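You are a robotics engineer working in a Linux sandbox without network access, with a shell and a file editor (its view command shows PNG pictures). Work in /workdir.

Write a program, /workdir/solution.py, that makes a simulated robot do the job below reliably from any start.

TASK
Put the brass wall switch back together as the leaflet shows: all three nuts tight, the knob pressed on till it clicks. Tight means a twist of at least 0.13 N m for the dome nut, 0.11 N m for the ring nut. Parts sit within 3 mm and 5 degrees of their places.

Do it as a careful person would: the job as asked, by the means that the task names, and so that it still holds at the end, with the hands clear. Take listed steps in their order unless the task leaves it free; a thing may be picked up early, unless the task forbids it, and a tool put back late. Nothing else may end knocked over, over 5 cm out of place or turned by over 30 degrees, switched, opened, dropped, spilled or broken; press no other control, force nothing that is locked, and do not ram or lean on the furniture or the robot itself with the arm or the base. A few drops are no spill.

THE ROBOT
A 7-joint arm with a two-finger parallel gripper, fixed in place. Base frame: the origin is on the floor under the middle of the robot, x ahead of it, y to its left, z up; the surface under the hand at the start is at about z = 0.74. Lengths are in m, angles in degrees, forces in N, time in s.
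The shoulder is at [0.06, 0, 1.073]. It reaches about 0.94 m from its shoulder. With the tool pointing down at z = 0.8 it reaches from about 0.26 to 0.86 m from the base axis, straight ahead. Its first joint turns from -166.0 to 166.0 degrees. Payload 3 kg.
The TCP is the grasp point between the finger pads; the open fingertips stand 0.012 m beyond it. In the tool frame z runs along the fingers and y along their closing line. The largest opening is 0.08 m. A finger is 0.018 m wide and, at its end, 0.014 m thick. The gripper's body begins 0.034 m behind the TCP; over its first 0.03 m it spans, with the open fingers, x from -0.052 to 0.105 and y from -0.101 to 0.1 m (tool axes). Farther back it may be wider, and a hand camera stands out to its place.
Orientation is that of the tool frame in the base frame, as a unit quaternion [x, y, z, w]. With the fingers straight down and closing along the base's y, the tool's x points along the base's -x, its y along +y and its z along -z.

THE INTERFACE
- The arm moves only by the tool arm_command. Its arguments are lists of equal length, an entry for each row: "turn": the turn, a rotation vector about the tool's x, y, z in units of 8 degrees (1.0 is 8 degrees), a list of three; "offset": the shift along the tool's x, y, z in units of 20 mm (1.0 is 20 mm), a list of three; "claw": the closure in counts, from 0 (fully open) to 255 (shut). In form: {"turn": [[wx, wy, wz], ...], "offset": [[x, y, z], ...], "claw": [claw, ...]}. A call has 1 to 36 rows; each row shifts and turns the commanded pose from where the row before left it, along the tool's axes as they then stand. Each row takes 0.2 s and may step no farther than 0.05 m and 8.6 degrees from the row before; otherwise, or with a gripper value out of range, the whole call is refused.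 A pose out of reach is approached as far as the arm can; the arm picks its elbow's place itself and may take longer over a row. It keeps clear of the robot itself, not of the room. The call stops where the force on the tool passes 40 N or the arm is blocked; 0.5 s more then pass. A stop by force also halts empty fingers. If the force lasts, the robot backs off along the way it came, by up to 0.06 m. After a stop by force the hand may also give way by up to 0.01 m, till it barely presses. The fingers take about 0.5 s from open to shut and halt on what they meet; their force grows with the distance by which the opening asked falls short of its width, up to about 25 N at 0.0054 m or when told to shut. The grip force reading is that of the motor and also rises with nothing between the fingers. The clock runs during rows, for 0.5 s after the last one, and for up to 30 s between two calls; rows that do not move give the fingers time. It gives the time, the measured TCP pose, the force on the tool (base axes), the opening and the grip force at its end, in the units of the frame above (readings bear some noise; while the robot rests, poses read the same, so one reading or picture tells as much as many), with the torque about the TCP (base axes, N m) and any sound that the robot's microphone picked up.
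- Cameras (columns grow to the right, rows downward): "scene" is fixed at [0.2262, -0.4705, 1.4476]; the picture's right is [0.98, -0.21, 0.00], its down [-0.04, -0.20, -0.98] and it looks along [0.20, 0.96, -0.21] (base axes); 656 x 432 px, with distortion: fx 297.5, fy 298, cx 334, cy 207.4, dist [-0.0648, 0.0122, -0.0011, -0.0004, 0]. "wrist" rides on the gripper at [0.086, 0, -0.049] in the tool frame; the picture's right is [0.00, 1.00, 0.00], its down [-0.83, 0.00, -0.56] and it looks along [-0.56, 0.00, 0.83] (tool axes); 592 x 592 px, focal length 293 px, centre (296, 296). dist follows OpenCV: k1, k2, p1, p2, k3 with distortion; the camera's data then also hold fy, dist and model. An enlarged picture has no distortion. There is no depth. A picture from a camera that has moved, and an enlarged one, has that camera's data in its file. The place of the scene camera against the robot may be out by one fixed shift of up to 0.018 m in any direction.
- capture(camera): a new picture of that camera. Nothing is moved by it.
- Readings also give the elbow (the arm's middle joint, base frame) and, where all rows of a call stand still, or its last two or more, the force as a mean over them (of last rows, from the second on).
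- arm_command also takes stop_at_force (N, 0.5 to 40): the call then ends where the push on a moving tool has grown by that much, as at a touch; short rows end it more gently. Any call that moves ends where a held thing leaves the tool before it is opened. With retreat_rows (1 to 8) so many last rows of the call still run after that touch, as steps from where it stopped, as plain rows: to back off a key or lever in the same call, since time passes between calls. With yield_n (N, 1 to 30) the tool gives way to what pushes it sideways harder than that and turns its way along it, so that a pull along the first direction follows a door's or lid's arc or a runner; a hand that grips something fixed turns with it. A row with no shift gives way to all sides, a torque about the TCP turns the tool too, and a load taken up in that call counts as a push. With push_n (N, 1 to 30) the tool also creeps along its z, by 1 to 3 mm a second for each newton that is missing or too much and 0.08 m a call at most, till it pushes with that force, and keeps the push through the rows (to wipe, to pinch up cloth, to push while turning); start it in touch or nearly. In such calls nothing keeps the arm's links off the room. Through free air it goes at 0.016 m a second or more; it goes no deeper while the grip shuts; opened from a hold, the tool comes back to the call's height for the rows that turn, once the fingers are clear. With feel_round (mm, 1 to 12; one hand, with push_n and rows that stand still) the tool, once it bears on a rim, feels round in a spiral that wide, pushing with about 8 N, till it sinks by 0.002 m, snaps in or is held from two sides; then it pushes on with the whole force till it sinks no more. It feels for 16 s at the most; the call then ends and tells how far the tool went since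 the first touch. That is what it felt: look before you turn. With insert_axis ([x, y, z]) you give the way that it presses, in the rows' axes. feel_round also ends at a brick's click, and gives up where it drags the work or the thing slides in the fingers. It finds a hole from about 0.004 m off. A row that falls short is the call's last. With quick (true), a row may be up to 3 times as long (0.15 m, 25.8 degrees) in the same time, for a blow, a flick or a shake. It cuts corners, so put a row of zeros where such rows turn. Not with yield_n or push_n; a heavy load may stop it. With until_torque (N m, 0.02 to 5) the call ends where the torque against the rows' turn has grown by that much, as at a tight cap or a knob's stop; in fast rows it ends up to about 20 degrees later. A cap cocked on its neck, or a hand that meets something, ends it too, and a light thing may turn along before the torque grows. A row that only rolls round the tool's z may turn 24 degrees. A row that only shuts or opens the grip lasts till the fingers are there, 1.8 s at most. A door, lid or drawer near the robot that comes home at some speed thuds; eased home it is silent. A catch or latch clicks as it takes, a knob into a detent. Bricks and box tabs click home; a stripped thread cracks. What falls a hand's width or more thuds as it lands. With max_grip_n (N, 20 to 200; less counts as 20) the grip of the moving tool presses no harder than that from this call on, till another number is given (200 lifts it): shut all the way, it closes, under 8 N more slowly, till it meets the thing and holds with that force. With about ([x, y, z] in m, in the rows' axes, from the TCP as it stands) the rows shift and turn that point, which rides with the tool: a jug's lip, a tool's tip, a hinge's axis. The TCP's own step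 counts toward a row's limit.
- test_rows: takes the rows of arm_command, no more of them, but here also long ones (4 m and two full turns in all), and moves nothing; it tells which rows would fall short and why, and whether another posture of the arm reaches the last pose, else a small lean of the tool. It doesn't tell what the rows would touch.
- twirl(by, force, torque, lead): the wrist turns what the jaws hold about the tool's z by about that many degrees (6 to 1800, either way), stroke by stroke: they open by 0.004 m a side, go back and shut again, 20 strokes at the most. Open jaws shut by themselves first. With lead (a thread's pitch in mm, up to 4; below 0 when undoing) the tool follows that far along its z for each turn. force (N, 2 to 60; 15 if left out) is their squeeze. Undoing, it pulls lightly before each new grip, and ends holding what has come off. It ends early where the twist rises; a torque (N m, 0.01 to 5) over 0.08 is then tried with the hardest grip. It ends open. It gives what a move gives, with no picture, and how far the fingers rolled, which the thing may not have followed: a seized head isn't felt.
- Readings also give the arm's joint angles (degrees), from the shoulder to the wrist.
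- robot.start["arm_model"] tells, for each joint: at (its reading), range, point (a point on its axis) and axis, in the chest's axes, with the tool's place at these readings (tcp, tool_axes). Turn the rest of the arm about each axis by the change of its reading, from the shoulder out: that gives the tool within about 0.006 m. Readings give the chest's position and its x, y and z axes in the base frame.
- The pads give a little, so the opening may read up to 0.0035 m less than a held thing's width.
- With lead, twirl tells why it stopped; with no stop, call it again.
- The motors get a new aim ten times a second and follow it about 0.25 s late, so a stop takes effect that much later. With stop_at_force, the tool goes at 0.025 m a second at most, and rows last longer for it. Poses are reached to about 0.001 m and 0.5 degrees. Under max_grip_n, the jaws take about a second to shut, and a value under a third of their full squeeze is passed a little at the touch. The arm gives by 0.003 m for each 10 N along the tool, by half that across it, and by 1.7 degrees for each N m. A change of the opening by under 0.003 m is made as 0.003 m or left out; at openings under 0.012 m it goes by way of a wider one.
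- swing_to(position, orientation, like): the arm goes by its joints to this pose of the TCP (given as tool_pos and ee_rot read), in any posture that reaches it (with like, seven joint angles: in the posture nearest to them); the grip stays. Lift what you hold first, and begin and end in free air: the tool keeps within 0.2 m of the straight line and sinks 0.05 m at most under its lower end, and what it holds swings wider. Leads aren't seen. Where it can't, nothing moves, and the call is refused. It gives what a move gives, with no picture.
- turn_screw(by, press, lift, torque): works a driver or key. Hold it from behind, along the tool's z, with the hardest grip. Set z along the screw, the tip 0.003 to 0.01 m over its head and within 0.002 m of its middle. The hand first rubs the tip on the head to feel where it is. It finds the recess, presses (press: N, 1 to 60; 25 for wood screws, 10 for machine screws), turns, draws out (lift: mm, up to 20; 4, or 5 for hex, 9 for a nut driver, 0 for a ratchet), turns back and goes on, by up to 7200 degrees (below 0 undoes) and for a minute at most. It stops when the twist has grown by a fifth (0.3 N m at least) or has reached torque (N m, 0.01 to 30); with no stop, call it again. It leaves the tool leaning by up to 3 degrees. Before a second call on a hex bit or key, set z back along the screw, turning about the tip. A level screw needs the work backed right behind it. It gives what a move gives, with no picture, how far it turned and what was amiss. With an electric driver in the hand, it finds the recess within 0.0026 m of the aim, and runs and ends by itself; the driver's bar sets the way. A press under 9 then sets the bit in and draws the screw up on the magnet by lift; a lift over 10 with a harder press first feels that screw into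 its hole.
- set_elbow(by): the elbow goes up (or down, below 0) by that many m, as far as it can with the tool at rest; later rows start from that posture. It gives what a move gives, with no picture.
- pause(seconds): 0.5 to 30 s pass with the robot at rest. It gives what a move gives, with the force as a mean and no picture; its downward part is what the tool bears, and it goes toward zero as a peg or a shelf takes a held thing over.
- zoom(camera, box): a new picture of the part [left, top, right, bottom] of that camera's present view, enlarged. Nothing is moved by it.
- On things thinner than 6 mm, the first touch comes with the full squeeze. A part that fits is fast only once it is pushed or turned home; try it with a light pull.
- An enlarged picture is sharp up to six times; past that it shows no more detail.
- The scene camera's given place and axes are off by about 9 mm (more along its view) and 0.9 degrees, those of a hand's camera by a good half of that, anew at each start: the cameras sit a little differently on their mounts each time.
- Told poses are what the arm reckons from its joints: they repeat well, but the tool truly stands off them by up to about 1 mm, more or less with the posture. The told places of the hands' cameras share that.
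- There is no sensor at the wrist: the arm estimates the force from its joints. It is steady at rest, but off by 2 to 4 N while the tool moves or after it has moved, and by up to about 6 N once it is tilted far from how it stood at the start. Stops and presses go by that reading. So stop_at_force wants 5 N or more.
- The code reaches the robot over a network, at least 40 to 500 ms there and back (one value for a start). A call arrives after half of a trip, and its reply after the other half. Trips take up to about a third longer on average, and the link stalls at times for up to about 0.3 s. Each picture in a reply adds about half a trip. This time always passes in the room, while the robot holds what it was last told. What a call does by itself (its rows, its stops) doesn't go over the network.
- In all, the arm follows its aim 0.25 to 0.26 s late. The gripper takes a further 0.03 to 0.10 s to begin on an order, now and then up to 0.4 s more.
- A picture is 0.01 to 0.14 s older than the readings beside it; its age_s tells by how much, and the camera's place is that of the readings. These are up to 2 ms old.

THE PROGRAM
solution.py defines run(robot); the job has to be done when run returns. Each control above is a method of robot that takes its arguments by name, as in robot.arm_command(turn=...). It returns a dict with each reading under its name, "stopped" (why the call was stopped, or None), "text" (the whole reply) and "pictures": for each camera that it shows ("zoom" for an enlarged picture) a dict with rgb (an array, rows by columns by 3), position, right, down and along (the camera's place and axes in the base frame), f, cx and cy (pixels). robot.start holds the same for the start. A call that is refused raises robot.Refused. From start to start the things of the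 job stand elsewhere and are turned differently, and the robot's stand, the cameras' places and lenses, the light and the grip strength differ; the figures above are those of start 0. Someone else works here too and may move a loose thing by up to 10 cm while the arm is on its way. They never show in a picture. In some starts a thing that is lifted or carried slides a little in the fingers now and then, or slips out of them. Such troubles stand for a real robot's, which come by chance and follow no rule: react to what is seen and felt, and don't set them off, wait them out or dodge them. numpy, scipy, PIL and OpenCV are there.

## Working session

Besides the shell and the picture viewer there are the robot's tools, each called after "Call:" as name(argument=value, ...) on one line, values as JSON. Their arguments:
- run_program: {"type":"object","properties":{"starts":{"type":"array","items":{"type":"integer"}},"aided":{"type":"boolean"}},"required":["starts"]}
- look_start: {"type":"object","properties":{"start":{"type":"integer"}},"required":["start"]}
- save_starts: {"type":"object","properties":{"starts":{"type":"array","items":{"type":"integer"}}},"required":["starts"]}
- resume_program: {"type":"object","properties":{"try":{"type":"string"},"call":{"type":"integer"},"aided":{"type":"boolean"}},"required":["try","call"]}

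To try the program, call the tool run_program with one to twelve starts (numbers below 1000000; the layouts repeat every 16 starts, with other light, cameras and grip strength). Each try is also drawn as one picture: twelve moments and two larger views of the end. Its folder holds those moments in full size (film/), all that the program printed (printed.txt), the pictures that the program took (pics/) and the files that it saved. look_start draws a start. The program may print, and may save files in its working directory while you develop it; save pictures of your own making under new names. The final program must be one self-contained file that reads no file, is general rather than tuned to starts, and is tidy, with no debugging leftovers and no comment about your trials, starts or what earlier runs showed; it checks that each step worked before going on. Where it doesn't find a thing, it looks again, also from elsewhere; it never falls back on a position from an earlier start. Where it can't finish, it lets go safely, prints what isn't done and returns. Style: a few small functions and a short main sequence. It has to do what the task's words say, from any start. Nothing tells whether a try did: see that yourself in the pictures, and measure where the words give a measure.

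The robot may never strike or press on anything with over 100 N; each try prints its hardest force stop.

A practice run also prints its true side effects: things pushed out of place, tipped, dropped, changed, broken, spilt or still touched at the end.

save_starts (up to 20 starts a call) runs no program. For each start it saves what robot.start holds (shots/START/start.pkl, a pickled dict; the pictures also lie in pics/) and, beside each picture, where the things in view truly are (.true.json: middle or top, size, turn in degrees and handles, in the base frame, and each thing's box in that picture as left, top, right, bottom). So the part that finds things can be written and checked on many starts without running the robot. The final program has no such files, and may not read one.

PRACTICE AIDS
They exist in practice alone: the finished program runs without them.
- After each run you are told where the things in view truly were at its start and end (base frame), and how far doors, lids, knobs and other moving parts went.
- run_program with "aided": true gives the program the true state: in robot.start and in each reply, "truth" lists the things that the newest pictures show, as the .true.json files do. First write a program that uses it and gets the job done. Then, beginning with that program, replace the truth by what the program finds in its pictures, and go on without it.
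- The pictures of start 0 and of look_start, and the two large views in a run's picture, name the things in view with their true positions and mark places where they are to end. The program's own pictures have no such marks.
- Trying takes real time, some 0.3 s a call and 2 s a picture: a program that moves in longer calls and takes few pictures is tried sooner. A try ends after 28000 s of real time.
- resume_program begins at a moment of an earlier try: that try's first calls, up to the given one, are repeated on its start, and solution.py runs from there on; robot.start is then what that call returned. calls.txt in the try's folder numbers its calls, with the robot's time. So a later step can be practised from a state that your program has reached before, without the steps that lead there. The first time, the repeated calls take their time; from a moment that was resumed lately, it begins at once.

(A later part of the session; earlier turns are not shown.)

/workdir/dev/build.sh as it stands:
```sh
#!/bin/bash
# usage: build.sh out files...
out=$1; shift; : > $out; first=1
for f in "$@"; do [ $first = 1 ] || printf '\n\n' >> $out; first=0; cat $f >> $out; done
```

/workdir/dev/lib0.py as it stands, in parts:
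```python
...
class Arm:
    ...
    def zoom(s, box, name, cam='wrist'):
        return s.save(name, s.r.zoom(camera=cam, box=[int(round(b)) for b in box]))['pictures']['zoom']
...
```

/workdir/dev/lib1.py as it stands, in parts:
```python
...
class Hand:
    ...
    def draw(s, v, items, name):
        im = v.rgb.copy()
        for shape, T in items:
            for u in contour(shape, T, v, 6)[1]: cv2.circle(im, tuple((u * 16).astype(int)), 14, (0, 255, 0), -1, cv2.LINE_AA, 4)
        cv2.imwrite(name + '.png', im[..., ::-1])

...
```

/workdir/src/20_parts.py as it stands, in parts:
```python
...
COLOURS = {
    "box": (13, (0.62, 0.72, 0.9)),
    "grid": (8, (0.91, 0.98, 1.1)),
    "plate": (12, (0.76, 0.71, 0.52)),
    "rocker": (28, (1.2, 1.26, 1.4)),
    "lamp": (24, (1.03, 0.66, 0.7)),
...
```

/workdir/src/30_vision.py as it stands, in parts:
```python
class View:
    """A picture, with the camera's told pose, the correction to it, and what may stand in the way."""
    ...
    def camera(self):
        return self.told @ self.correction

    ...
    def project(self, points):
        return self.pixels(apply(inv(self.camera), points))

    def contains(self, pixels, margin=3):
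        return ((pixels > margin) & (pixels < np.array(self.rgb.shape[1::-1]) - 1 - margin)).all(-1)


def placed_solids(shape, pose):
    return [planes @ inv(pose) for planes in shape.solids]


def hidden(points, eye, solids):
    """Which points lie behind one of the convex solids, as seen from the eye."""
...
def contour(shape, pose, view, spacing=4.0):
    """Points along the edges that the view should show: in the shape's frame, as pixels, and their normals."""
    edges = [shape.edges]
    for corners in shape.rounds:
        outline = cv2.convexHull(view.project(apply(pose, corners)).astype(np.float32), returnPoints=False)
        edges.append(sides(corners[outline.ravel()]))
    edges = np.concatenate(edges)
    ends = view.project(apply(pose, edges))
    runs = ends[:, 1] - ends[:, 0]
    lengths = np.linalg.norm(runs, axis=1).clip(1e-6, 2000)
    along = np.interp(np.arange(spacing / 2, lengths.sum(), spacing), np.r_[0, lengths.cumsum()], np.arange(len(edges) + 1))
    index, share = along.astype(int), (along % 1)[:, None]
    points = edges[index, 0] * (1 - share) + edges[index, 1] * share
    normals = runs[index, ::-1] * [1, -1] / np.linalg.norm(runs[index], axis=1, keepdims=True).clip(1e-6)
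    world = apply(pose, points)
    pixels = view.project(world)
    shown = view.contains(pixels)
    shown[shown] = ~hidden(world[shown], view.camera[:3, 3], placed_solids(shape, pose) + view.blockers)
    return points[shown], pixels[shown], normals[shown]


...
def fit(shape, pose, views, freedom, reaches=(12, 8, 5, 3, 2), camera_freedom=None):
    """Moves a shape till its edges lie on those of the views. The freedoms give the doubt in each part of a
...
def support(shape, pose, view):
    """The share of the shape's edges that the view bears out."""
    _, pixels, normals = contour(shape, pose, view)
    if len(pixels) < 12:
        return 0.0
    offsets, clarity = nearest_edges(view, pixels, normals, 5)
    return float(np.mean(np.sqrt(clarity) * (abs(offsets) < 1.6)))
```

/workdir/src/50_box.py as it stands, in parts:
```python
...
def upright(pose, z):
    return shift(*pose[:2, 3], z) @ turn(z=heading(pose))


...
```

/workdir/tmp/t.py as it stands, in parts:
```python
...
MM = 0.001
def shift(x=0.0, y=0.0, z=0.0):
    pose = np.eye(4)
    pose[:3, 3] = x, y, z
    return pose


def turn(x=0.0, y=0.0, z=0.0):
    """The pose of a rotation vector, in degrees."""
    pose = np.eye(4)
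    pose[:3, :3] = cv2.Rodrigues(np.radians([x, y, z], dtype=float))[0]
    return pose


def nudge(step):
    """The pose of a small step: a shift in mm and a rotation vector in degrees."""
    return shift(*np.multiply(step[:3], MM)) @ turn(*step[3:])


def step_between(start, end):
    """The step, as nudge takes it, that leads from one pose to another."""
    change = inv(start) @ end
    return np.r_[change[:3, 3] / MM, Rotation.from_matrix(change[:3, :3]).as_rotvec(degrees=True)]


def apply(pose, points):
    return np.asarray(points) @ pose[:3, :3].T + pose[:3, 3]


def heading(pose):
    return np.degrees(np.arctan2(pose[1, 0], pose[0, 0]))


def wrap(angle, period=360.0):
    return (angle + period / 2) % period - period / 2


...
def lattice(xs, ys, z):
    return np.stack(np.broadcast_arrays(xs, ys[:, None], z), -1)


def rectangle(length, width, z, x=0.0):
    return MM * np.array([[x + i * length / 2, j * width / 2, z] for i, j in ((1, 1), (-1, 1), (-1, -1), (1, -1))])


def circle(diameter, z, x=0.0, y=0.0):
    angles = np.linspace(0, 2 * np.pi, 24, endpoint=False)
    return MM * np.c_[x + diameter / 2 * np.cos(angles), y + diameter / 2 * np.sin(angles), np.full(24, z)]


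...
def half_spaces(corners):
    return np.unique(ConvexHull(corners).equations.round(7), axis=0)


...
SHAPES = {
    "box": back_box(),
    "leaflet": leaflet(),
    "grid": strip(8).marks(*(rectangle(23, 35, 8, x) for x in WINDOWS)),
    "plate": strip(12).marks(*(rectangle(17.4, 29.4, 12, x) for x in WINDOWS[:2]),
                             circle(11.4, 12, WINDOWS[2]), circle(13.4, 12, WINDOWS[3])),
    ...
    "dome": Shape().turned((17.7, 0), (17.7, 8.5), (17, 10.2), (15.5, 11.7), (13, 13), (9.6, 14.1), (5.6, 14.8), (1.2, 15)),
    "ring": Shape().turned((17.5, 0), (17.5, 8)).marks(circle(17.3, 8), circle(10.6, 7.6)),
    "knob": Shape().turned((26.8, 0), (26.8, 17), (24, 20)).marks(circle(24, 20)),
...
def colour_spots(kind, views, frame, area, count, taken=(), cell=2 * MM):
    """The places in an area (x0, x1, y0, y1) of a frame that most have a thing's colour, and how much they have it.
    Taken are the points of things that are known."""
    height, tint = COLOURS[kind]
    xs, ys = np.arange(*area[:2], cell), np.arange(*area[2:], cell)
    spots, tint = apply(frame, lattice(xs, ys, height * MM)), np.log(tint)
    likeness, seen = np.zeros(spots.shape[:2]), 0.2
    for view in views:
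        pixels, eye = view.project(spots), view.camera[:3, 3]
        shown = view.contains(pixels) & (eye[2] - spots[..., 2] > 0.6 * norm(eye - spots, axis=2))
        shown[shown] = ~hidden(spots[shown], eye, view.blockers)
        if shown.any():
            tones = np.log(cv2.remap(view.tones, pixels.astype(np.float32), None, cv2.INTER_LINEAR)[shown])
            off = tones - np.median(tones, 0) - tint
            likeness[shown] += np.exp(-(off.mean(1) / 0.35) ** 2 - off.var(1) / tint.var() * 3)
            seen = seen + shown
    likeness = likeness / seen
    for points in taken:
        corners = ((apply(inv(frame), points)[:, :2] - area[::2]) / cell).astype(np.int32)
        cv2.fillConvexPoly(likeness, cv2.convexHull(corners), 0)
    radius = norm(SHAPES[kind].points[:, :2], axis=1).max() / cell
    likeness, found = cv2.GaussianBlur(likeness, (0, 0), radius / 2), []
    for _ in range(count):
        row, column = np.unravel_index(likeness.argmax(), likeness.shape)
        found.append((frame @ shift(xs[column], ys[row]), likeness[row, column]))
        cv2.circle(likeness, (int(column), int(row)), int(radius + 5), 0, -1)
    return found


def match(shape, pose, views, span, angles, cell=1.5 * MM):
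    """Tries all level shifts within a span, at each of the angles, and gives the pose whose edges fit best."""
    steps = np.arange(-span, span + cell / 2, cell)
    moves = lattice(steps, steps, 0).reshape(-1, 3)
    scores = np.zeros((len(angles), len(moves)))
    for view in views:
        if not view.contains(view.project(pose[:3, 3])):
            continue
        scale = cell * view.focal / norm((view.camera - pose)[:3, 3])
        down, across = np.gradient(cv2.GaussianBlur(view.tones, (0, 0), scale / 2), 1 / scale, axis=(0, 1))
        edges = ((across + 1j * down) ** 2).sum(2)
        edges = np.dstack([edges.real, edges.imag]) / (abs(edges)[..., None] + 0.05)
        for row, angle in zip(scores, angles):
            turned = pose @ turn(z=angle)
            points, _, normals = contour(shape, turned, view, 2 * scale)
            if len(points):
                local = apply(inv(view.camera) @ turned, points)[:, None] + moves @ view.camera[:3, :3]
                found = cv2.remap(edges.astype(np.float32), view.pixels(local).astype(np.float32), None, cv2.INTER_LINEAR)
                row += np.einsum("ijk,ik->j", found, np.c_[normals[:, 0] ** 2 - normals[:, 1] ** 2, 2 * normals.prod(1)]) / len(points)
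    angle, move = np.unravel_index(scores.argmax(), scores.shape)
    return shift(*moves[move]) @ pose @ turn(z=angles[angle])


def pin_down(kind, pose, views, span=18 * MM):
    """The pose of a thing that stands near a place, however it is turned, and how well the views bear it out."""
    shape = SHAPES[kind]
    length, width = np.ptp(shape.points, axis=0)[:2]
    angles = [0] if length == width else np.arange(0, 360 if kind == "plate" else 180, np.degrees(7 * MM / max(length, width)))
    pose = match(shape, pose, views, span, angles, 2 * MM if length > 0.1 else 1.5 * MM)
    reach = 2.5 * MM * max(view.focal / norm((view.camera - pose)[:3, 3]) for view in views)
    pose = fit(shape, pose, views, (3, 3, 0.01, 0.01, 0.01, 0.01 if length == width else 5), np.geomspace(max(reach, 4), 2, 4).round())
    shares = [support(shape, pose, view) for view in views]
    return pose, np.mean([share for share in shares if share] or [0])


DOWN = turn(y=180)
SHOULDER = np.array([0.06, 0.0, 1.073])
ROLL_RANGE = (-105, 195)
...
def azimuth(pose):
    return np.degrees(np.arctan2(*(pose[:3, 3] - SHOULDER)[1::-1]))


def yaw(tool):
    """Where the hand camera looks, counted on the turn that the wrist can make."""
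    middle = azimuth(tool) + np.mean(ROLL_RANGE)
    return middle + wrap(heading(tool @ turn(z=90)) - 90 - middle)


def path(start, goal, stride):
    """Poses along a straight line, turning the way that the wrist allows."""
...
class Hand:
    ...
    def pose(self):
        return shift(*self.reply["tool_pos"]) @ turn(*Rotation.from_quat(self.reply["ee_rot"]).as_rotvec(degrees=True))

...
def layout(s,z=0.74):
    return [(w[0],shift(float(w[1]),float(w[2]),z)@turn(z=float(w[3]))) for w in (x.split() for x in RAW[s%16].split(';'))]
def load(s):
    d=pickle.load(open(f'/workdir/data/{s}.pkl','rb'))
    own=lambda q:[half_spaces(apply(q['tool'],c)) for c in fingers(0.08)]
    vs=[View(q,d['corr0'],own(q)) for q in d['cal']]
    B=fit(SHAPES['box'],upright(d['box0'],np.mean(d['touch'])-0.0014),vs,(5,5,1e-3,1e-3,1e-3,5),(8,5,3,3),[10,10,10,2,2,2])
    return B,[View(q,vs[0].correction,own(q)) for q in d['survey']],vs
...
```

View /workdir/tmp/m.png

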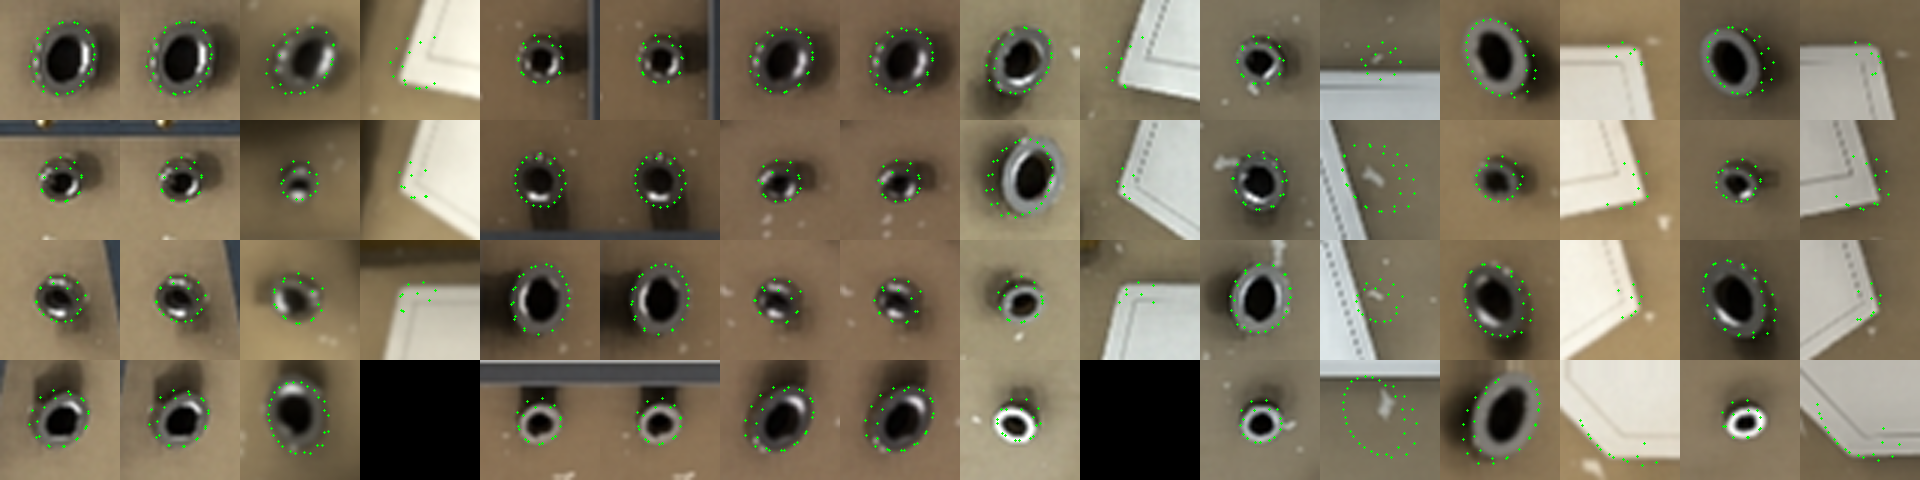

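```bash
cd /workdir; sed -i 's/circle(10.6, 7.6)/circle(10.8, 8)/' src/20_parts.py; cat > src/45_room.py <<'E'
# The gripper's body, its camera and the wrist, as blocks in the tool frame (low and high corner, mm).
BODY = [[(-26, -104, -60), (26, 104, -31)], [(-35, -107, -165), (35, 107, -57)], [(-57, -25, -88), (-23, 25, -40)],
        [(66, -21, -92), (110, 21, -43)], [(23, -13, -108), (80, 13, -65)], [(-50, -50, -300), (50, 50, -110)]]
WRIST = np.array([0, 0, -0.207])
FULL_STRETCH = 0.712


def wrist(tool):
    """Where the arm's wrist joint stands for a pose of the tool."""
    toward = apply(inv(tool), SHOULDER) * (1, 1, 0)
    return apply(tool, WRIST + 0.088 * toward / norm(toward))


def slack(tool):
    """How much of the arm's reach a pose leaves; below zero it can't be taken."""
    roll = yaw(tool) - azimuth(tool)
    return FULL_STRETCH - norm(wrist(tool) - SHOULDER) if ROLL_RANGE[0] <= roll <= ROLL_RANGE[1] else -1.0


def clearance(tool, opening, points, table):
    """How far the hand, at a pose, stays from the points and the table."""
    half = opening / 2 / MM
    finger = np.array([[(-9.5, half, -9), (9.5, half + 14.3, 12)], [(-11, half, -34), (11, half + 27, -6)]])
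    other = finger.copy()
    other[:, :, 1] = -finger[:, ::-1, 1]
    blocks = np.concatenate([BODY, finger, other]) * MM
    local = apply(inv(tool), points)[:, None]
    gaps = np.maximum(blocks[:, 0] - local, local - blocks[:, 1]).max(2)
    lowest = tool[2, 3] + (np.array(BODY) * MM * tool[2, :3]).min(1).sum(1).min() - table
    return min(gaps.min(initial=1), lowest, norm(points - wrist(tool), axis=1).min(initial=1) - 0.075)


# The ways to hold each part: where along it (mm), the closing line's turn from its y, the opening to come with (mm)
# and the height of the fingertips (mm). The ways in the first list also serve to fit it.
def holds(kind):
    if kind in ("grid", "plate"):
        tips = 1.5 if kind == "grid" else 2.5
        return ([(x, angle, 68, tips) for x in (0, -15, 15, -30, 30) for angle in (0, 180)],
                [(0 if kind == "grid" else -31, angle, 16.5, tips) for angle in (90, 270)])
    if kind in ("rocker", "dimmer", "lamp"):
        return [(0, angle, 50, 21.5) for angle in (0, 180)], [(0, angle, 35, 21.5) for angle in (90, 270)]
    width, tips = {"dome": (26, 2.5), "ring": (26, 2.5), "knob": (35, 6)}[kind]
    return [(0, angle, width, tips) for angle in range(0, 360, 15)], []


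def grasp_pose(x, angle, tips, lean):
    """The tool's pose in a part's frame; a leaning tool has the low corner of its fingertips at the given height."""
    tool = turn(z=angle) @ DOWN @ turn(y=lean)
    low = np.array([-np.sign(tool[2, 0].round(6)) * 9, 0, 12]) * MM
    centred = tool[:3, :3] @ (low * (0.4, 0, 0.8))
    return shift(x * MM - centred[0], -centred[1], tips * MM - tool[2, :3] @ low) @ tool


def ways_to_take(kind, pose, points, direct):
    """The grasps of a part that reach and keep clear, best first, as (merit, tool pose in its frame, opening)."""
    fitting, other = holds(kind)
    points, ways = points[norm(points[:, :2] - pose[:2, 3], axis=1) < 0.26], []
    for x, angle, opening, tips in fitting if direct else fitting + other:
        for lean in [0] if direct else range(-40, 41, 8):
            grasp = grasp_pose(x, angle, tips, lean)
            tool, opening_ = pose @ grasp, opening * MM
            if slack(tool) > 0:
                room = clearance(tool, opening_, points, pose[2, 3])
                if room > 1.0 * MM:
                    ways.append((min(room / MM, 8) + min(slack(tool) / MM, 30) / 6 - abs(lean) / 10 - abs(x) / 10, grasp, opening_, (x, angle, lean, round(room / MM, 1), round(slack(tool) / MM))))
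    return sorted(ways, key=lambda way: -way[0])
E
cat > dev/t8.py <<'E'
import time,os
BOX=pickle.load(open('tmp/boxes.pkl','rb')) if os.path.exists('tmp/boxes.pkl') else {s:load(s)[0] for s in range(16)}
pickle.dump(BOX,open('tmp/boxes.pkl','wb'))
STEPS=[('grid',0,43),('rocker',-46.5,31),('rocker',-15.5,31),('dimmer',15.5,31),('lamp',46.5,31),('plate',0,51),('dome',-76,63),('dome',76,63),('ring',15.5,63),('knob',15.5,68)]
for s in range(16):
    B=BOX[s]; loose=layout(s,B[2,3])[:-1]; fixed=[('box',B),('leaflet',layout(s)[-1][1]@shift(0,-.095))]; out=[]; t0=time.time()
    for k,x,z in STEPS:
        i=[i for i,p in enumerate(loose) if p[0]==k][0]; _,T=loose.pop(i)
        pts=np.vstack([apply(P,SHAPES[kk].points) for kk,P in fixed+loose])
        w=ways_to_take(k,T,pts,True)
        if not w:
            w=ways_to_take(k,T,pts,False)
            if w: out.append(f'{k}{w[0][3]}')
            else:
                pts=np.vstack([apply(P,SHAPES[kk].points) for kk,P in fixed[:2]+loose]); w=ways_to_take(k,T,pts,True) or ways_to_take(k,T,pts,False)
                out.append(f'{k} EARLY {w[0][3] if w else None} {step_between(B,T)[[0,1,5]].round()}')
        elif w[0][3][3]<3 or w[0][3][0]: out.append(f'[{k} direct {w[0][3]}]')
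        fixed.append((k,B@shift(x*MM,0,z*MM)))
    print(s,' '.join(out).replace('np.float64',''),round(time.time()-t0))
E
dev/build.sh tmp/t.py src/[0-4]* dev/layouts.py dev/t8.py; python3 tmp/t.py
```

```text
0 dimmer(0, 90, 0, (8.0), 113) [dome direct (0, 345, 0, (2.6), 251)] ring(0, 135, -24, (11.7), 126) 1
1 rocker(0, 270, 0, (8.0), 207) plate(0, 0, -24, (11.7), 35) dome(0, 15, -24, (9.3), 42) knob(0, 30, -16, (8.6), 246) 1
2 grid(0, 90, 16, (34.2), 35) dome(0, 60, 8, (1.1), 27) 1
3 rocker(0, 90, 0, (21.5), 190) plate(-31, 90, -16, (8.7), 35) ring EARLY (0, 15, -8, (1.1), 21) [-65. 102.  91.] knob(0, 0, -16, (11.0), 213) 1
4 lamp(0, 0, 8, (8.1), 74) ring(0, 45, -16, (6.0), 278) knob(0, 0, -16, (31.0), 45) 1
5 grid(0, 270, 16, (21.9), 25) dimmer(0, 90, 0, (8.0), 10) lamp(0, 270, 0, (13.0), 175) plate(0, 180, 32, (21.2), 32) dome(0, 45, -8, (13.7), 20) [dome direct (0, 180, 0, (1.2), 44)] ring(0, 15, -16, (11.3), 33) knob(0, 225, 24, (9.6), 24) 1
6 dimmer(0, 270, 8, (11.7), 33) dome EARLY (0, 45, -8, (2.2), 91) [87. 61. 46.] 1
7 dimmer(0, 270, 0, (22.5), 229) knob EARLY (0, 45, 0, (18.5), 53) [ 9. 80. 45.] 1
8 grid(0, 180, -24, (10.7), 22) dome EARLY (0, 225, 16, (1.7), 29) [25. 99. 45.] 0
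9 dome(0, 45, 16, (7.4), 8) knob(0, 15, -16, (12.6), 42) 1
10 dimmer(0, 180, 16, (6.0), 36) plate(0, 0, 40, (11.5), 12) [ring direct (0, 45, 0, (1.8), 165)] 0
11 [grid direct (-15, 0, 0, (29.5), 33)] rocker EARLY (0, 180, -16, (4.9), 9) [-148.   59.  -60.] rocker(0, 90, 0, (11.3), 112) dimmer EARLY (0, 0, 24, (5.9), 21) [ -21.   80. -106.] plate(-31, 90, 40, (11.5), 22) 0
12 dimmer(0, 90, 0, (8.0), 272) ring EARLY (0, 30, 0, (1.4), 229) [-100.  -58.   45.] 1
13 rocker(0, 270, 0, (8.1), 92) lamp(0, 90, 0, (13.0), 288) knob(0, 135, -24, (8.1), 156) 1
14 [grid direct (-15, 0, 0, (8.3), 2)] dimmer(0, 270, 0, (16.1), 184) 0
15 rocker(0, 90, 32, (27.7), 30) dimmer(0, 270, -8, (10.4), 19) knob(0, 225, 40, (5.0), 224) 1
```

```bash
cd /workdir; cat > src/00_head.py <<'E'
"""Puts the brass wall switch together: grid, four modules, cover plate, three nuts, knob."""
from dataclasses import dataclass

import cv2
import numpy as np
from numpy.linalg import inv, norm
from scipy.spatial import ConvexHull
from scipy.spatial.transform import Rotation
E
cat >> src/20_parts.py <<'E'
ROUND = ("dome", "ring", "knob")


@dataclass(eq=False)
class Thing:
    kind: str
    pose: np.ndarray

    @property
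    def shape(self):
        return SHAPES[self.kind]

    @property
    def points(self):
        return apply(self.pose, self.shape.points)

    @property
    def solids(self):
        return [planes @ inv(self.pose) for planes in self.shape.solids]

    def crate(self, margin):
        """The corners of an upright block round the thing."""
        length, width, height = 2 * abs(self.shape.points).max(0) / MM * (1, 1, 0.5) + margin * np.array([2, 2, 1])
        return apply(self.pose, np.vstack([rectangle(length, width, 0), rectangle(length, width, height)]))


def points_of(things):
    return np.vstack([thing.points for thing in things])


def solids_of(things):
    return [solid for thing in things for solid in thing.solids]
E
cat > src/35_search.py <<'E'
def colour_spots(kind, views, frame, area, count=1, taken=(), cell=2 * MM):
    """The places in an area (x0, x1, y0, y1) of a frame that most have a thing's colour, and how much they have it.
    Taken are the corners of things that are known."""
    height, tint = COLOURS[kind]
    xs, ys = np.arange(*area[:2], cell), np.arange(*area[2:], cell)
    spots, tint = apply(frame, lattice(xs, ys, height * MM)), np.log(tint)
    likeness, seen = np.zeros(spots.shape[:2]), 0.2
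    for view in views:
        pixels, eye = view.project(spots), view.camera[:3, 3]
        shown = view.contains(pixels) & (eye[2] - spots[..., 2] > 0.6 * norm(eye - spots, axis=2))
        shown[shown] = ~hidden(spots[shown], eye, view.blockers)
        if shown.any():
            tones = np.log(cv2.remap(view.tones, pixels.astype(np.float32), None, cv2.INTER_LINEAR)[shown])
            off = tones - np.median(tones, 0) - tint
            likeness[shown] += np.exp(-(off.mean(1) / 0.35) ** 2 - off.var(1) / tint.var() * 3)
            seen = seen + shown
    likeness = likeness / seen
    for corners in taken:
        outline = cv2.convexHull(((apply(inv(frame), corners)[:, :2] - area[::2]) / cell).astype(np.int32))
        cv2.fillConvexPoly(likeness, outline, 0)
    radius = norm(SHAPES[kind].points[:, :2], axis=1).max() / cell
    likeness, found = cv2.GaussianBlur(likeness, (0, 0), radius / 2), []
    for _ in range(count):
        row, column = np.unravel_index(likeness.argmax(), likeness.shape)
        found.append((frame @ shift(xs[column], ys[row]), likeness[row, column]))
        cv2.circle(likeness, (int(column), int(row)), int(radius + 5), 0, -1)
    return found


def edge_map(view, scale):
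    """The picture's edges as vectors: the angle is twice the edge's own, the length tends to 1 with its contrast."""
    down, across = np.gradient(cv2.GaussianBlur(view.tones, (0, 0), scale / 2), 1 / scale, axis=(0, 1))
    edges = ((across + 1j * down) ** 2).sum(2)
    return (np.dstack([edges.real, edges.imag]) / (abs(edges)[..., None] + 0.05)).astype(np.float32)


def match(shape, pose, views, span, angles, cell, plane=None):
    """Tries all shifts within a span and all the angles, in the x-y plane of a frame (its own if none is given),
    and gives the pose at which the shape's edges fit best."""
    plane = pose if plane is None else plane
    steps = np.arange(-span, span + cell / 2, cell)
    moves = lattice(steps, steps, 0).reshape(-1, 3) @ plane[:3, :3].T
    poses = [plane @ turn(z=angle) @ inv(plane) @ pose for angle in angles]
    scores = np.zeros((len(poses), len(moves)))
    for view in [view for view in views if view.contains(view.project(apply(pose, shape.points))).any()]:
        scale = cell * view.scale(pose)
        edges = edge_map(view, scale)
        for row, turned in zip(scores, poses):
            points, _, normals = contour(shape, turned, view, 2 * scale)
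            if len(points):
                pixels = view.pixels(apply(inv(view.camera) @ turned, points)[:, None] + moves @ view.camera[:3, :3])
                wanted = np.c_[normals[:, 0] ** 2 - normals[:, 1] ** 2, 2 * normals.prod(1)] / (len(points) + 5)
                row += np.einsum("ijk,ik->j", cv2.remap(edges, pixels.astype(np.float32), None, cv2.INTER_LINEAR), wanted)
    angle, move = np.unravel_index(scores.argmax(), scores.shape)
    return shift(*moves[move]) @ poses[angle]


def settle(shape, pose, views, freedom, reach):
    """Fits a shape that is within reach of its place; gives its pose and how well the views bear it out."""
    widest = max(4, reach * max(view.scale(pose) for view in views))
    pose = fit(shape, pose, views, freedom, np.geomspace(widest, 2, 6).round())
    shares = [support(shape, pose, view) for view in views]
    return pose, np.mean([share for share in shares if share] or [0])


def pin_down(kind, pose, views, angles=None):
    """The pose of a thing that stands near a place, however it is turned, and how well the views bear it out."""
    shape = SHAPES[kind]
    size = np.ptp(shape.points, axis=0)[:2].max()
    if angles is None:
        angles = [0] if kind in ROUND else np.arange(0, 360 if kind == "plate" else 180, np.degrees(7 * MM / size))
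    cell = 1.5 * MM + size / 300
    pose = match(shape, pose, views, 12 * MM + size / 7, angles, cell)
    return settle(shape, pose, views, (3, 3, 0.01, 0.01, 0.01, 0.01 if kind in ROUND else 5), 1.5 * cell)
E
python3 - <<'E'
s=open('src/30_vision.py').read()
s=s.replace('''def placed_solids(shape, pose):
    return [planes @ inv(pose) for planes in shape.solids]


''','')
s=s.replace("placed_solids(shape, pose) + view.blockers","[planes @ inv(pose) for planes in shape.solids] + view.blockers")
s=s.replace('''    shown[shown] = ~hidden(world[shown], view.camera[:3, 3], [planes @ inv(pose) for planes in shape.solids] + view.blockers)
''','''    solids = [planes @ inv(pose) for planes in shape.solids] + view.blockers
    shown[shown] = ~hidden(world[shown], view.camera[:3, 3], solids)
''')
s=s.replace('''    def contains(self''','''    def scale(self, pose):
        """Pixels to the metre at a place."""
        return self.focal / norm((self.camera - pose)[:3, 3])

    def contains(self''')
open('src/30_vision.py','w').write(s)
E
cat > src/40_hand.py <<'E'
DOWN = turn(y=180)
SHOULDER = np.array([0.06, 0.0, 1.073])
ROLL_RANGE = (-105, 195)
OPEN = 0.08
TIPS = 12 * MM


class Setback(Exception):
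    """Something went wrong that another attempt may put right."""


def azimuth(pose):
    return np.degrees(np.arctan2(*(pose[:3, 3] - SHOULDER)[1::-1]))


def yaw(tool):
    """Where the hand camera looks, counted on the turn that the wrist can make."""
    middle = azimuth(tool) + np.mean(ROLL_RANGE)
    return middle + wrap(heading(tool @ turn(z=90)) - 90 - middle)


def tool_at(place, roll):
    """The tool pointing down at a place, its camera looking that many degrees left of straight out."""
    return shift(*place[:3, 3]) @ turn(z=azimuth(place) + roll) @ DOWN


def raised(tool, z):
    return shift(z=z - tool[2, 3]) @ tool


def path(start, goal, stride):
    """Poses along a straight line, turning the way that the wrist allows."""
    first, last = yaw(start), yaw(goal)
    lean, way = step_between(turn(z=-first) @ start, turn(z=-last) @ goal)[3:], (goal - start)[:3, 3]
    count = int(max(norm(way) / stride, (norm(lean) + abs(last - first)) / 8)) + 1
    return [shift(*start[:3, 3] + way * share) @ turn(z=(last - first) * share) @ shift(*-start[:3, 3]) @ start @ turn(*lean * share)
            for share in np.linspace(0, 1, count + 1)]


def fingers(opening):
    """The corners of the fingers' tips and shanks, in the tool frame."""
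    tip, shank = ((0, 12), (14.5, 12), (14.5, -8), (0, -8)), ((7, -8), (16, -4), (27, -22), (27, -34), (17, -34))
    return [np.array([(x * MM, side * (opening / 2 + y * MM), z * MM) for x in (-half, half) for y, z in outline])
            for half, outline in ((9.5, tip), (11, shank)) for side in (-1, 1)]


class Hand:
    """The gripper and its camera. The load is the part that it holds, with its pose in the tool frame."""

    def __init__(self, robot):
        self.robot, self.reply, self.load = robot, robot.start, None
        self.aim, self.asked, self.correction = self.pose, self.opening, np.eye(4)
        self.mount = inv(self.pose) @ View(robot.start["pictures"]["wrist"], self.correction).told

    @property
    def pose(self):
        return shift(*self.reply["tool_pos"]) @ turn(*Rotation.from_quat(self.reply["ee_rot"]).as_rotvec(degrees=True))

    @property
    def opening(self):
        return self.reply["grip_width"]

    def rows(self, steps, openings=None, **guard):
        """Runs steps (see nudge), each with an opening if these are given; tells whether all of them ran."""
        steps, openings = np.array(steps, float), openings or [self.asked] * len(steps)
        self.asked = openings[-1]
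        self.reply = self.robot.arm_command(offset=(steps[:, :3] / 20).tolist(), turn=(steps[:, 3:] / 8).tolist(),
                                            claw=[round(255 * (1 - min(width / OPEN, 1))) for width in openings], **guard)
        if self.load and self.opening < 4 * MM:
            self.aim, self.load = self.pose, None
            raise Setback("a part slipped out of the fingers")
        return not self.reply["stopped"]

    def move(self, goal, stride=0.04, **guard):
        """Goes straight to a pose; tells whether it got there."""
        poses = path(self.aim, goal, stride) + [goal]
        steps = [step_between(*pair) for pair in zip(poses, poses[1:])]
        free = all(self.rows(steps[first:first + 36], **guard) for first in range(0, len(steps), 36))
        miss = step_between(goal, self.pose)
        arrived = free and norm(miss[:3]) < 5 and norm(miss[3:]) < 3
        self.aim = goal @ nudge(0.3 * miss * (not guard)) if arrived else self.pose
        if not arrived and not guard: log("short", miss, self.reply["stopped"])  # DEV
        return arrived

    def grip(self, opening):
        self.load = None
        self.rows([np.zeros(6)], [opening])

    def look(self, points=None, blockers=()):
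        """A view of the points, enlarged to fit them, or else of what lies before the fingers."""
        whole = self.robot.start["pictures"]["wrist"]
        size = len(whole["rgb"])
        half, middle = size / 3, np.array([size / 2, size / 3])
        if points is not None:
            local = apply(inv(self.pose @ self.mount @ self.correction), points)
            pixels = size / 2 + whole["f"] * local[:, :2] / local[:, 2:].clip(1e-3)
            half = np.clip(np.ptp(pixels, axis=0).max() / 2 + 10, size / 12 + 1, size / 2)
            middle = np.clip((pixels.min(0) + pixels.max(0)) / 2, half, size - half)
        reply = self.robot.zoom(camera="wrist", box=np.r_[middle - half, middle + half].round().astype(int).tolist())
        own = [half_spaces(apply(self.pose, corners)) for corners in fingers(self.opening)]
        return View(reply["pictures"]["zoom"], self.correction, own + list(blockers))
E
cat > src/45_room.py <<'E'
# The gripper's body, its camera and the wrist with a margin, as blocks in the tool frame (low and high corner, mm).
BODY = [[(-26, -104, -60), (26, 104, -31)], [(-35, -107, -165), (35, 107, -57)], [(-57, -25, -88), (-23, 25, -40)],
        [(66, -21, -92), (110, 21, -43)], [(23, -13, -108), (80, 13, -65)], [(-50, -50, -300), (50, 50, -110)]]
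FULL_STRETCH = 0.712


def wrist(tool):
    """Where the arm's wrist joint stands for a pose of the tool."""
    toward = apply(inv(tool), SHOULDER) * (1, 1, 0)
    return apply(tool, (0, 0, -0.207) + 0.088 * toward / norm(toward))


def slack(tool):
    """How much of the arm's reach a pose leaves; below zero it can't be taken."""
    roll = yaw(tool) - azimuth(tool)
    return FULL_STRETCH - norm(wrist(tool) - SHOULDER) if ROLL_RANGE[0] <= roll <= ROLL_RANGE[1] else -1.0


def clearance(tool, opening, points, table, load=None):
    """How far the hand and its load, at a pose, stay from the points, and its body from the table."""
    half = opening / 2 / MM
    blocks = BODY + [np.sort([(-x, side * half, top), (x, side * (half + thickness), bottom)], 0)
                     for x, thickness, top, bottom in ((9.5, 14.3, -9, 12), (11, 27, -34, -6)) for side in (-1, 1)]
    blocks = np.array(blocks + ([[load.points.min(0) / MM, load.points.max(0) / MM]] if load else [])) * MM
    local = apply(inv(tool), points[norm(points[:, :2] - tool[:2, 3], axis=1) < 0.2])[:, None]
    gap = np.maximum(blocks[:, 0] - local, local - blocks[:, 1]).max(2).min(initial=1)
    lowest = tool[2, 3] + (blocks[:len(BODY)] * tool[2, :3]).min(1).sum(1).min()
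    return min(gap, lowest - table, norm(points - wrist(tool), axis=1).min() - 0.075)


@dataclass
class Grasp:
    """A way to hold a part: the tool's pose in the part's frame, the opening to come with and the width held."""
    tool: np.ndarray
    opening: float
    width: float
    direct: bool
    cost: float
    note: tuple = ()  # DEV


def holds(kind):
    """Each hold: where along the part (mm), the closing line's turn from its y, the width held, the spare opening
    and the height of the fingertips (mm), and whether the part can be fitted from this hold."""
    if kind in ("grid", "plate"):
        bar, width, tips = (0, 8, 1.7) if kind == "grid" else (-31, 13.6, 2.5)
        return ([(x, angle, 58, 10, tips, True) for x in (0, -15, 15, -30, 30) for angle in (0, 180)]
                + [(bar, angle, width, 16.5 - width, 2, False) for angle in (90, 270)])
    if kind in ROUND:
        width, tips = {"dome": (17.7, 4), "ring": (17.5, 2.5), "knob": (26.8, 6)}[kind]
        return [(0, angle, width, spare, tips, True) for angle in range(0, 360, 15) for spare in (8, 4.5)]
    return [(0, angle, 42 if angle % 180 == 0 else 27, 8, 21.5, angle % 180 == 0) for angle in range(0, 360, 90)]


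def grasps(kind, leans):
    """All holds at all the leans; a leaning tool has the low corner of its fingertips at the hold's height."""
    for x, angle, width, spare, tips, direct in holds(kind):
        for lean in leans:
            tool = turn(z=angle) @ DOWN @ turn(y=lean)
            low = np.array([-np.sign(tool[2, 0].round(6)) * 9 * MM, 0, TIPS])
            grip = tool[:3, :3] @ (low * (0.4, 0, 0.8))
            tool = shift(x * MM - grip[0], -grip[1], tips * MM - tool[2, :3] @ low) @ tool
            cost = abs(lean) / 10 + abs(x) / 10 + max(8 - spare, 0) / 1.5
            yield Grasp(tool, (width + spare) * MM, width * MM, direct and not lean, cost, (x, angle, lean, spare))


def best_grasp(part, others, leans=range(-40, 41, 8), direct=False):
    """The grasp of a part that has most room and reach to spare, and its merit; one to fit it from comes first."""
    points, best = points_of(others), (None, -np.inf)
    for grasp in grasps(part.kind, [0] if direct else leans):
        tool = part.pose @ grasp.tool
        most = 8 + min(slack(tool) / MM, 30) / 6 - grasp.cost + 3 * grasp.direct
        if slack(tool) > 0 and most > best[1] and (grasp.direct or not direct):
            room = clearance(tool, grasp.opening, points, part.pose[2, 3]) / MM
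            merit = most - 1.5 * max(5 - room, 0) - 0.3 * max(10 - room, 0)
            if room > 0.8 and merit > best[1]:
                best = grasp, merit
                grasp.note += (round(room, 1), round(slack(tool) / MM))  # DEV
    return best
E
cat > src/50_bench.py <<'E'
TABLE = 0.74
RIM = 43 * MM
TABLE_AREA = (-0.46, 0.46, -0.24, 0.16)


class Bench:
    """What is known of the table: the things that stand or are fitted there, and the loose parts."""

    def __init__(self, box):
        self.box, self.table = box, box[2, 3]
        self.fixed, self.loose = [Thing("box", box)], []

    def others(self, part=None):
        return [thing for thing in self.fixed + self.loose if thing is not part]

    def fitted(self, kind):
        return next(thing for thing in self.fixed if thing.kind == kind)


def sight_box(view, guess):
    """The box's pose as one view has it, with a camera that may be out of place; None if it isn't there."""
    shape = SHAPES["box"]
    guesses = [match(shape, shift(z=rise * MM) @ guess, [view], 0.03, (-3, -1.5, 0, 1.5, 3), 2 * MM) for rise in range(-18, 19, 9)]
    pose, share = max((settle(shape, pose, [view], (10, 10, 15, 1, 1, 5), 4 * MM) for pose in guesses), key=lambda pair: pair[1])
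    log("sight", round(share, 2), pose[:3, 3] * 1000)  # DEV
    return pose if share > 0.6 else None


def find_box(hand):
    """Looks round for the box. Its frame has y away from the robot."""
    for bearing in azimuth(hand.pose) + np.array([-25, -55, 5, -85, 35]):
        frame = shift(*SHOULDER[:2], TABLE) @ turn(z=bearing)
        hand.move(tool_at(frame @ shift(0.56, 0, 0.35), 0))
        view = hand.look()
        for spot, _ in colour_spots("box", [view], frame, (0.45, 0.9, -0.3, 0.3), 2):
            box = sight_box(view, pin_down("box", spot, [view])[0])
            if box is not None:
                return upright(box, TABLE) @ turn(z=180 * (wrap(azimuth(box) - heading(box)) < 0))
    raise Setback("the box wasn't found")


def box_views(hand, box, stations):
    for *place, roll in stations:
        hand.move(tool_at(box @ shift(*place), roll))
        yield hand.look(Thing("box", box).crate(15))


def feel_table(hand, box):
    """The table's height, by a light touch of both fingers on the box's rim."""
    rim = box @ shift(z=RIM + TIPS) @ DOWN
    hand.grip(0.041)
    hand.move(shift(z=0.07) @ rim)
    hand.move(shift(z=0.012) @ rim)
    touched = not hand.move(shift(z=-0.012) @ rim, MM, stop_at_force=7)
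    table = hand.pose[2, 3] - RIM - TIPS
    hand.move(shift(z=0.07) @ rim)
    if not touched or abs(table - box[2, 3]) > 0.009:
        raise Setback("the box's rim wasn't felt")
    return table


def calibrate(hand):
    """Finds the box, and from views all round it how the camera sits on the hand."""
    hand.grip(OPEN)
    box = find_box(hand)
    views = list(box_views(hand, box, [(-0.17, -0.04, 0.28, -90), (0, -0.06, 0.28, 0), (0.17, -0.04, 0.28, 90), (0, 0, 0.28, 180)]))
    seen = [sight_box(view, box) for view in views]
    if any(pose is None for pose in seen):
        raise Setback("the box wasn't seen from all sides")
    box = shift(*np.mean(seen, 0)[:2, 3], TABLE) @ turn(z=heading(np.mean(seen, 0)))
    hand.correction = shift(*np.mean([(box - pose)[:3, 3] @ view.told[:3, :3] for view, pose in zip(views, seen)], 0))
    views += box_views(hand, box, [(0, 0, 0.13, roll) for roll in (180, 90, 0, -90)])
    box = upright(box, feel_table(hand, box))
    for view in views:
        view.correction = hand.correction
    for some in (views[:4], views):
        box = fit(SHAPES["box"], box, some, (5, 5, 0.001, 0.001, 0.001, 5), (10, 7, 5, 3, 3), [10, 10, 10, 1, 1, 1])
        for view in views:
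            hand.correction = view.correction = some[0].correction
    log("mount", step_between(np.eye(4), hand.correction), box[:3, 3] * 1000, heading(box), np.array([support(SHAPES["box"], box, view) for view in views]))  # DEV
    if min(support(SHAPES["box"], box, view) for view in views) < 0.5:
        raise Setback("the views of the box disagree")
    return Bench(box)


def travel(hand, bench, goal):
    """Goes up, over and down to a pose, no higher than it takes to keep clear."""
    points = points_of(bench.fixed)
    for height in bench.table + np.array([0.13, 0.18, 0.24, 0.3]):
        start, end = (raised(pose, max(pose[2, 3], height)) for pose in (hand.aim, goal))
        if min(clearance(pose, hand.opening, points, bench.table, hand.load) for pose in path(start, end, 0.02)) > 6 * MM:
            break
    for pose in (start, end, goal):
        if norm(step_between(hand.aim, pose)) > 1 and not hand.move(pose):
            raise Setback("the arm didn't get where it was sent")


def look_round(hand, bench, height):
    hand.grip(OPEN)
    for x, y, roll in [(-0.25, -0.06, -90), (0, -0.09, 0), (-0.25, -0.06, 90), (0, 0, 180), (0.25, -0.06, 90), (0.25, -0.06, -90)]:
        travel(hand, bench, tool_at(bench.box @ shift(x, y, height), roll))
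        yield hand.look()


def find_leaflet(views, box):
    pose, share = pin_down("leaflet", box @ shift(y=0.135), views, np.arange(-4, 4.1, 0.8))
    log("leaflet", step_between(box, pose)[[0, 1, 5]], round(share, 2))  # DEV
    if share < 0.4:
        raise Setback("the leaflet wasn't found")
    return Thing("leaflet", pose)


def survey(hand, bench, kinds, height=0.29):
    """Looks over the table for the leaflet and for the loose parts of these kinds, the largest first."""
    views = list(look_round(hand, bench, height))
    bench.fixed = [thing for thing in bench.fixed if thing.kind != "leaflet"]
    blockers = [thing.solids[0] for thing in bench.fixed] + bench.fitted("box").solids[1:2]
    for view in views:
        view.blockers = list(blockers)
    bench.fixed.append(find_leaflet(views, bench.box))
    bench.loose = []
    taken = [bench.fitted("box").crate(3), bench.fixed[-1].points]
    for view in views:
        view.blockers += bench.fixed[-1].solids
    for kind in sorted(kinds, key=list(COLOURS).index):
        spots = colour_spots(kind, views, bench.box, TABLE_AREA, 4 if kind in ROUND else 2, taken)
        found = [(*pin_down(kind, spot, views), colour) for spot, colour in spots if colour > 0.7 * spots[0][1]]
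        pose, share, colour = max(found, key=lambda entry: entry[1] * entry[2], default=(None, 0, 0))
        log("survey", kind, round(share, 2), round(colour, 2), share and step_between(bench.box, pose)[[0, 1, 5]].round(1), [round(a[1] * a[2], 2) for a in found])  # DEV
        if share > 0.4 and colour > 0.2:
            bench.loose.append(Thing(kind, pose))
            taken.append(bench.loose[-1].crate(2))
            for view in views:
                view.blockers.append(half_spaces(taken[-1]))
E
rm src/50_box.py
cat > src/60_handling.py <<'E'
HOVER = 0.13


def check_place(hand, bench, part):
    """Looks closely at a loose part and brings its pose up to date."""
    view = hand.look(part.crate(22), solids_of(thing for thing in bench.fixed))
    pose, share = pin_down(part.kind, part.pose, [view])
    log("check", part.kind, round(share, 2), step_between(part.pose, pose)[[0, 1, 5]]); draw(view, [(part.kind, pose)], "check")  # DEV
    if share < 0.45:
        raise Setback(f"the {part.kind} isn't where it was seen")
    part.pose = pose


def check_load(hand, blockers=()):
    """Looks at the held part and brings its pose in the fingers up to date."""
    kind, tool = hand.load.kind, hand.pose
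    held = Thing(kind, tool @ hand.load.pose)
    view = hand.look(held.crate(4), blockers)
    freedom = (2, 2, 2, 2, 2, 0.01) if kind in ROUND else (3, 3, 3, 3, 3, 3)
    pose, share = settle(held.shape, held.pose, [view], np.where(abs(hand.load.pose[1, :3]) > 0.7, (0.3, 0.3, 0.3), 1.5).tolist() + np.where(abs(hand.load.pose[1, :3]) > 0.7, 2, 0.3).tolist(), 1.2 * MM)
    log("load", kind, round(share, 2), step_between(held.pose, pose), hand.opening); draw(view, [(kind, pose)], "load")  # DEV
    hand.load.pose = inv(tool) @ pose


def pick_up(hand, bench, part):
    """Takes a part from the table; tells whether it can be fitted from this grasp."""
    for look in (True, False):
        grasp, merit = best_grasp(part, bench.others(part))
        if grasp is None:
            raise Setback(f"there is no way to grasp the {part.kind}")
        tool = part.pose @ grasp.tool
        travel(hand, bench, raised(tool, bench.table + HOVER))
        if look:
            hand.grip(OPEN)
            check_place(hand, bench, part)
    log("grasp", part.kind, grasp.note, round(merit, 1))  # DEV
    hand.grip(grasp.opening)
    hand.move(raised(tool, bench.table + 0.105))
    hand.move(shift(z=0.022) @ tool, 0.005, stop_at_force=10) and hand.move(tool, 0.002, stop_at_force=8)
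    log("down", step_between(tool, hand.pose), hand.reply["stopped"] or "")  # DEV
    if hand.pose[2, 3] > tool[2, 3] + 2 * MM:
        raise Setback(f"the hand met something on its way to the {part.kind}")
    hand.grip(0)
    if abs(hand.opening - grasp.width + 0.7 * MM) > 2.5 * MM:
        raise Setback(f"the fingers closed on {hand.opening / MM:.0f} mm instead of the {part.kind}")
    held = step_between(inv(grasp.tool), inv(hand.pose) @ part.pose)
    bench.loose.remove(part)
    pose = inv(grasp.tool)
    pose[[0, 2], 3] = (inv(hand.pose) @ part.pose)[[0, 2], 3]
    hand.load = Thing(part.kind, pose)
    hand.move(shift(z=0.004) @ hand.aim, 0.002)
    return grasp.direct


def free_place(hand, bench):
    """A pose before the box where the load can be set down and then be taken as it has to be fitted."""
    held = upright(hand.pose @ hand.load.pose, bench.table)
    others = bench.others() + bench.finished()
    points = points_of(others)
    spots = apply(bench.box, lattice(np.arange(-0.32, 0.33, 0.02), np.arange(-0.19, -0.04, 0.02), 0).reshape(-1, 3))
    for room in (20 * MM, 10 * MM, 4 * MM):
        for spot in sorted(spots, key=lambda spot: norm(spot - held[:3, 3])):
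            for angle in (0, 30, -30, 60, -60, 90, -90):
                part = Thing(hand.load.kind, shift(*spot) @ turn(z=heading(held) + angle))
                tool = part.pose @ inv(hand.load.pose)
                if (slack(tool) > 0.02 and apply(inv(bench.box), part.points)[:, 1].min() > -0.225
                        and clearance(tool, hand.opening + 0.01, points, bench.table - room, hand.load) > room
                        and best_grasp(part, others, direct=True)[1] > 12):
                    return part
    raise Setback("there is no free place on the table")


def lower(hand, goal, force=7):
    """Lowers the load till it bears on something, at most a little past the goal; gives its height over the goal."""
    hand.move(shift(z=-0.003) @ goal, 0.0012, stop_at_force=force)
    return hand.pose[2, 3] - goal[2, 3]


def let_go(hand, bench, spare=7 * MM):
    """Opens a little and draws straight up."""
    hand.grip(min(hand.opening + spare, OPEN))
    hand.move(raised(hand.aim, max(hand.aim[2, 3], bench.table + HOVER)))


def set_down(hand, bench):
    """Puts the load on a free place."""
    part, spare = free_place(hand, bench), 3.5 * MM if hand.opening < 0.015 else 7 * MM
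    log("set down", part.kind, step_between(bench.box, part.pose)[[0, 1, 5]])  # DEV
    travel(hand, bench, shift(z=0.02) @ part.pose @ inv(hand.load.pose))
    check_load(hand)
    goal = part.pose @ inv(hand.load.pose)
    hand.move(shift(z=0.005) @ goal, 0.01)
    log("lowered", lower(hand, goal, 6) * 1000)  # DEV
    let_go(hand, bench, spare)
    bench.loose.append(part)


def fetch(hand, bench, kind):
    """Takes a part of this kind so that it can be fitted; one that lies awkwardly is first moved."""
    for _ in range(3):
        parts = [part for part in bench.loose if part.kind == kind]
        if not parts:
            raise Setback(f"no {kind} was found")
        if pick_up(hand, bench, max(parts, key=lambda part: best_grasp(part, bench.others(part))[1])):
            return
        set_down(hand, bench)
    raise Setback(f"the {kind} couldn't be taken upright")
E
echo
```

```text
(no output)
```

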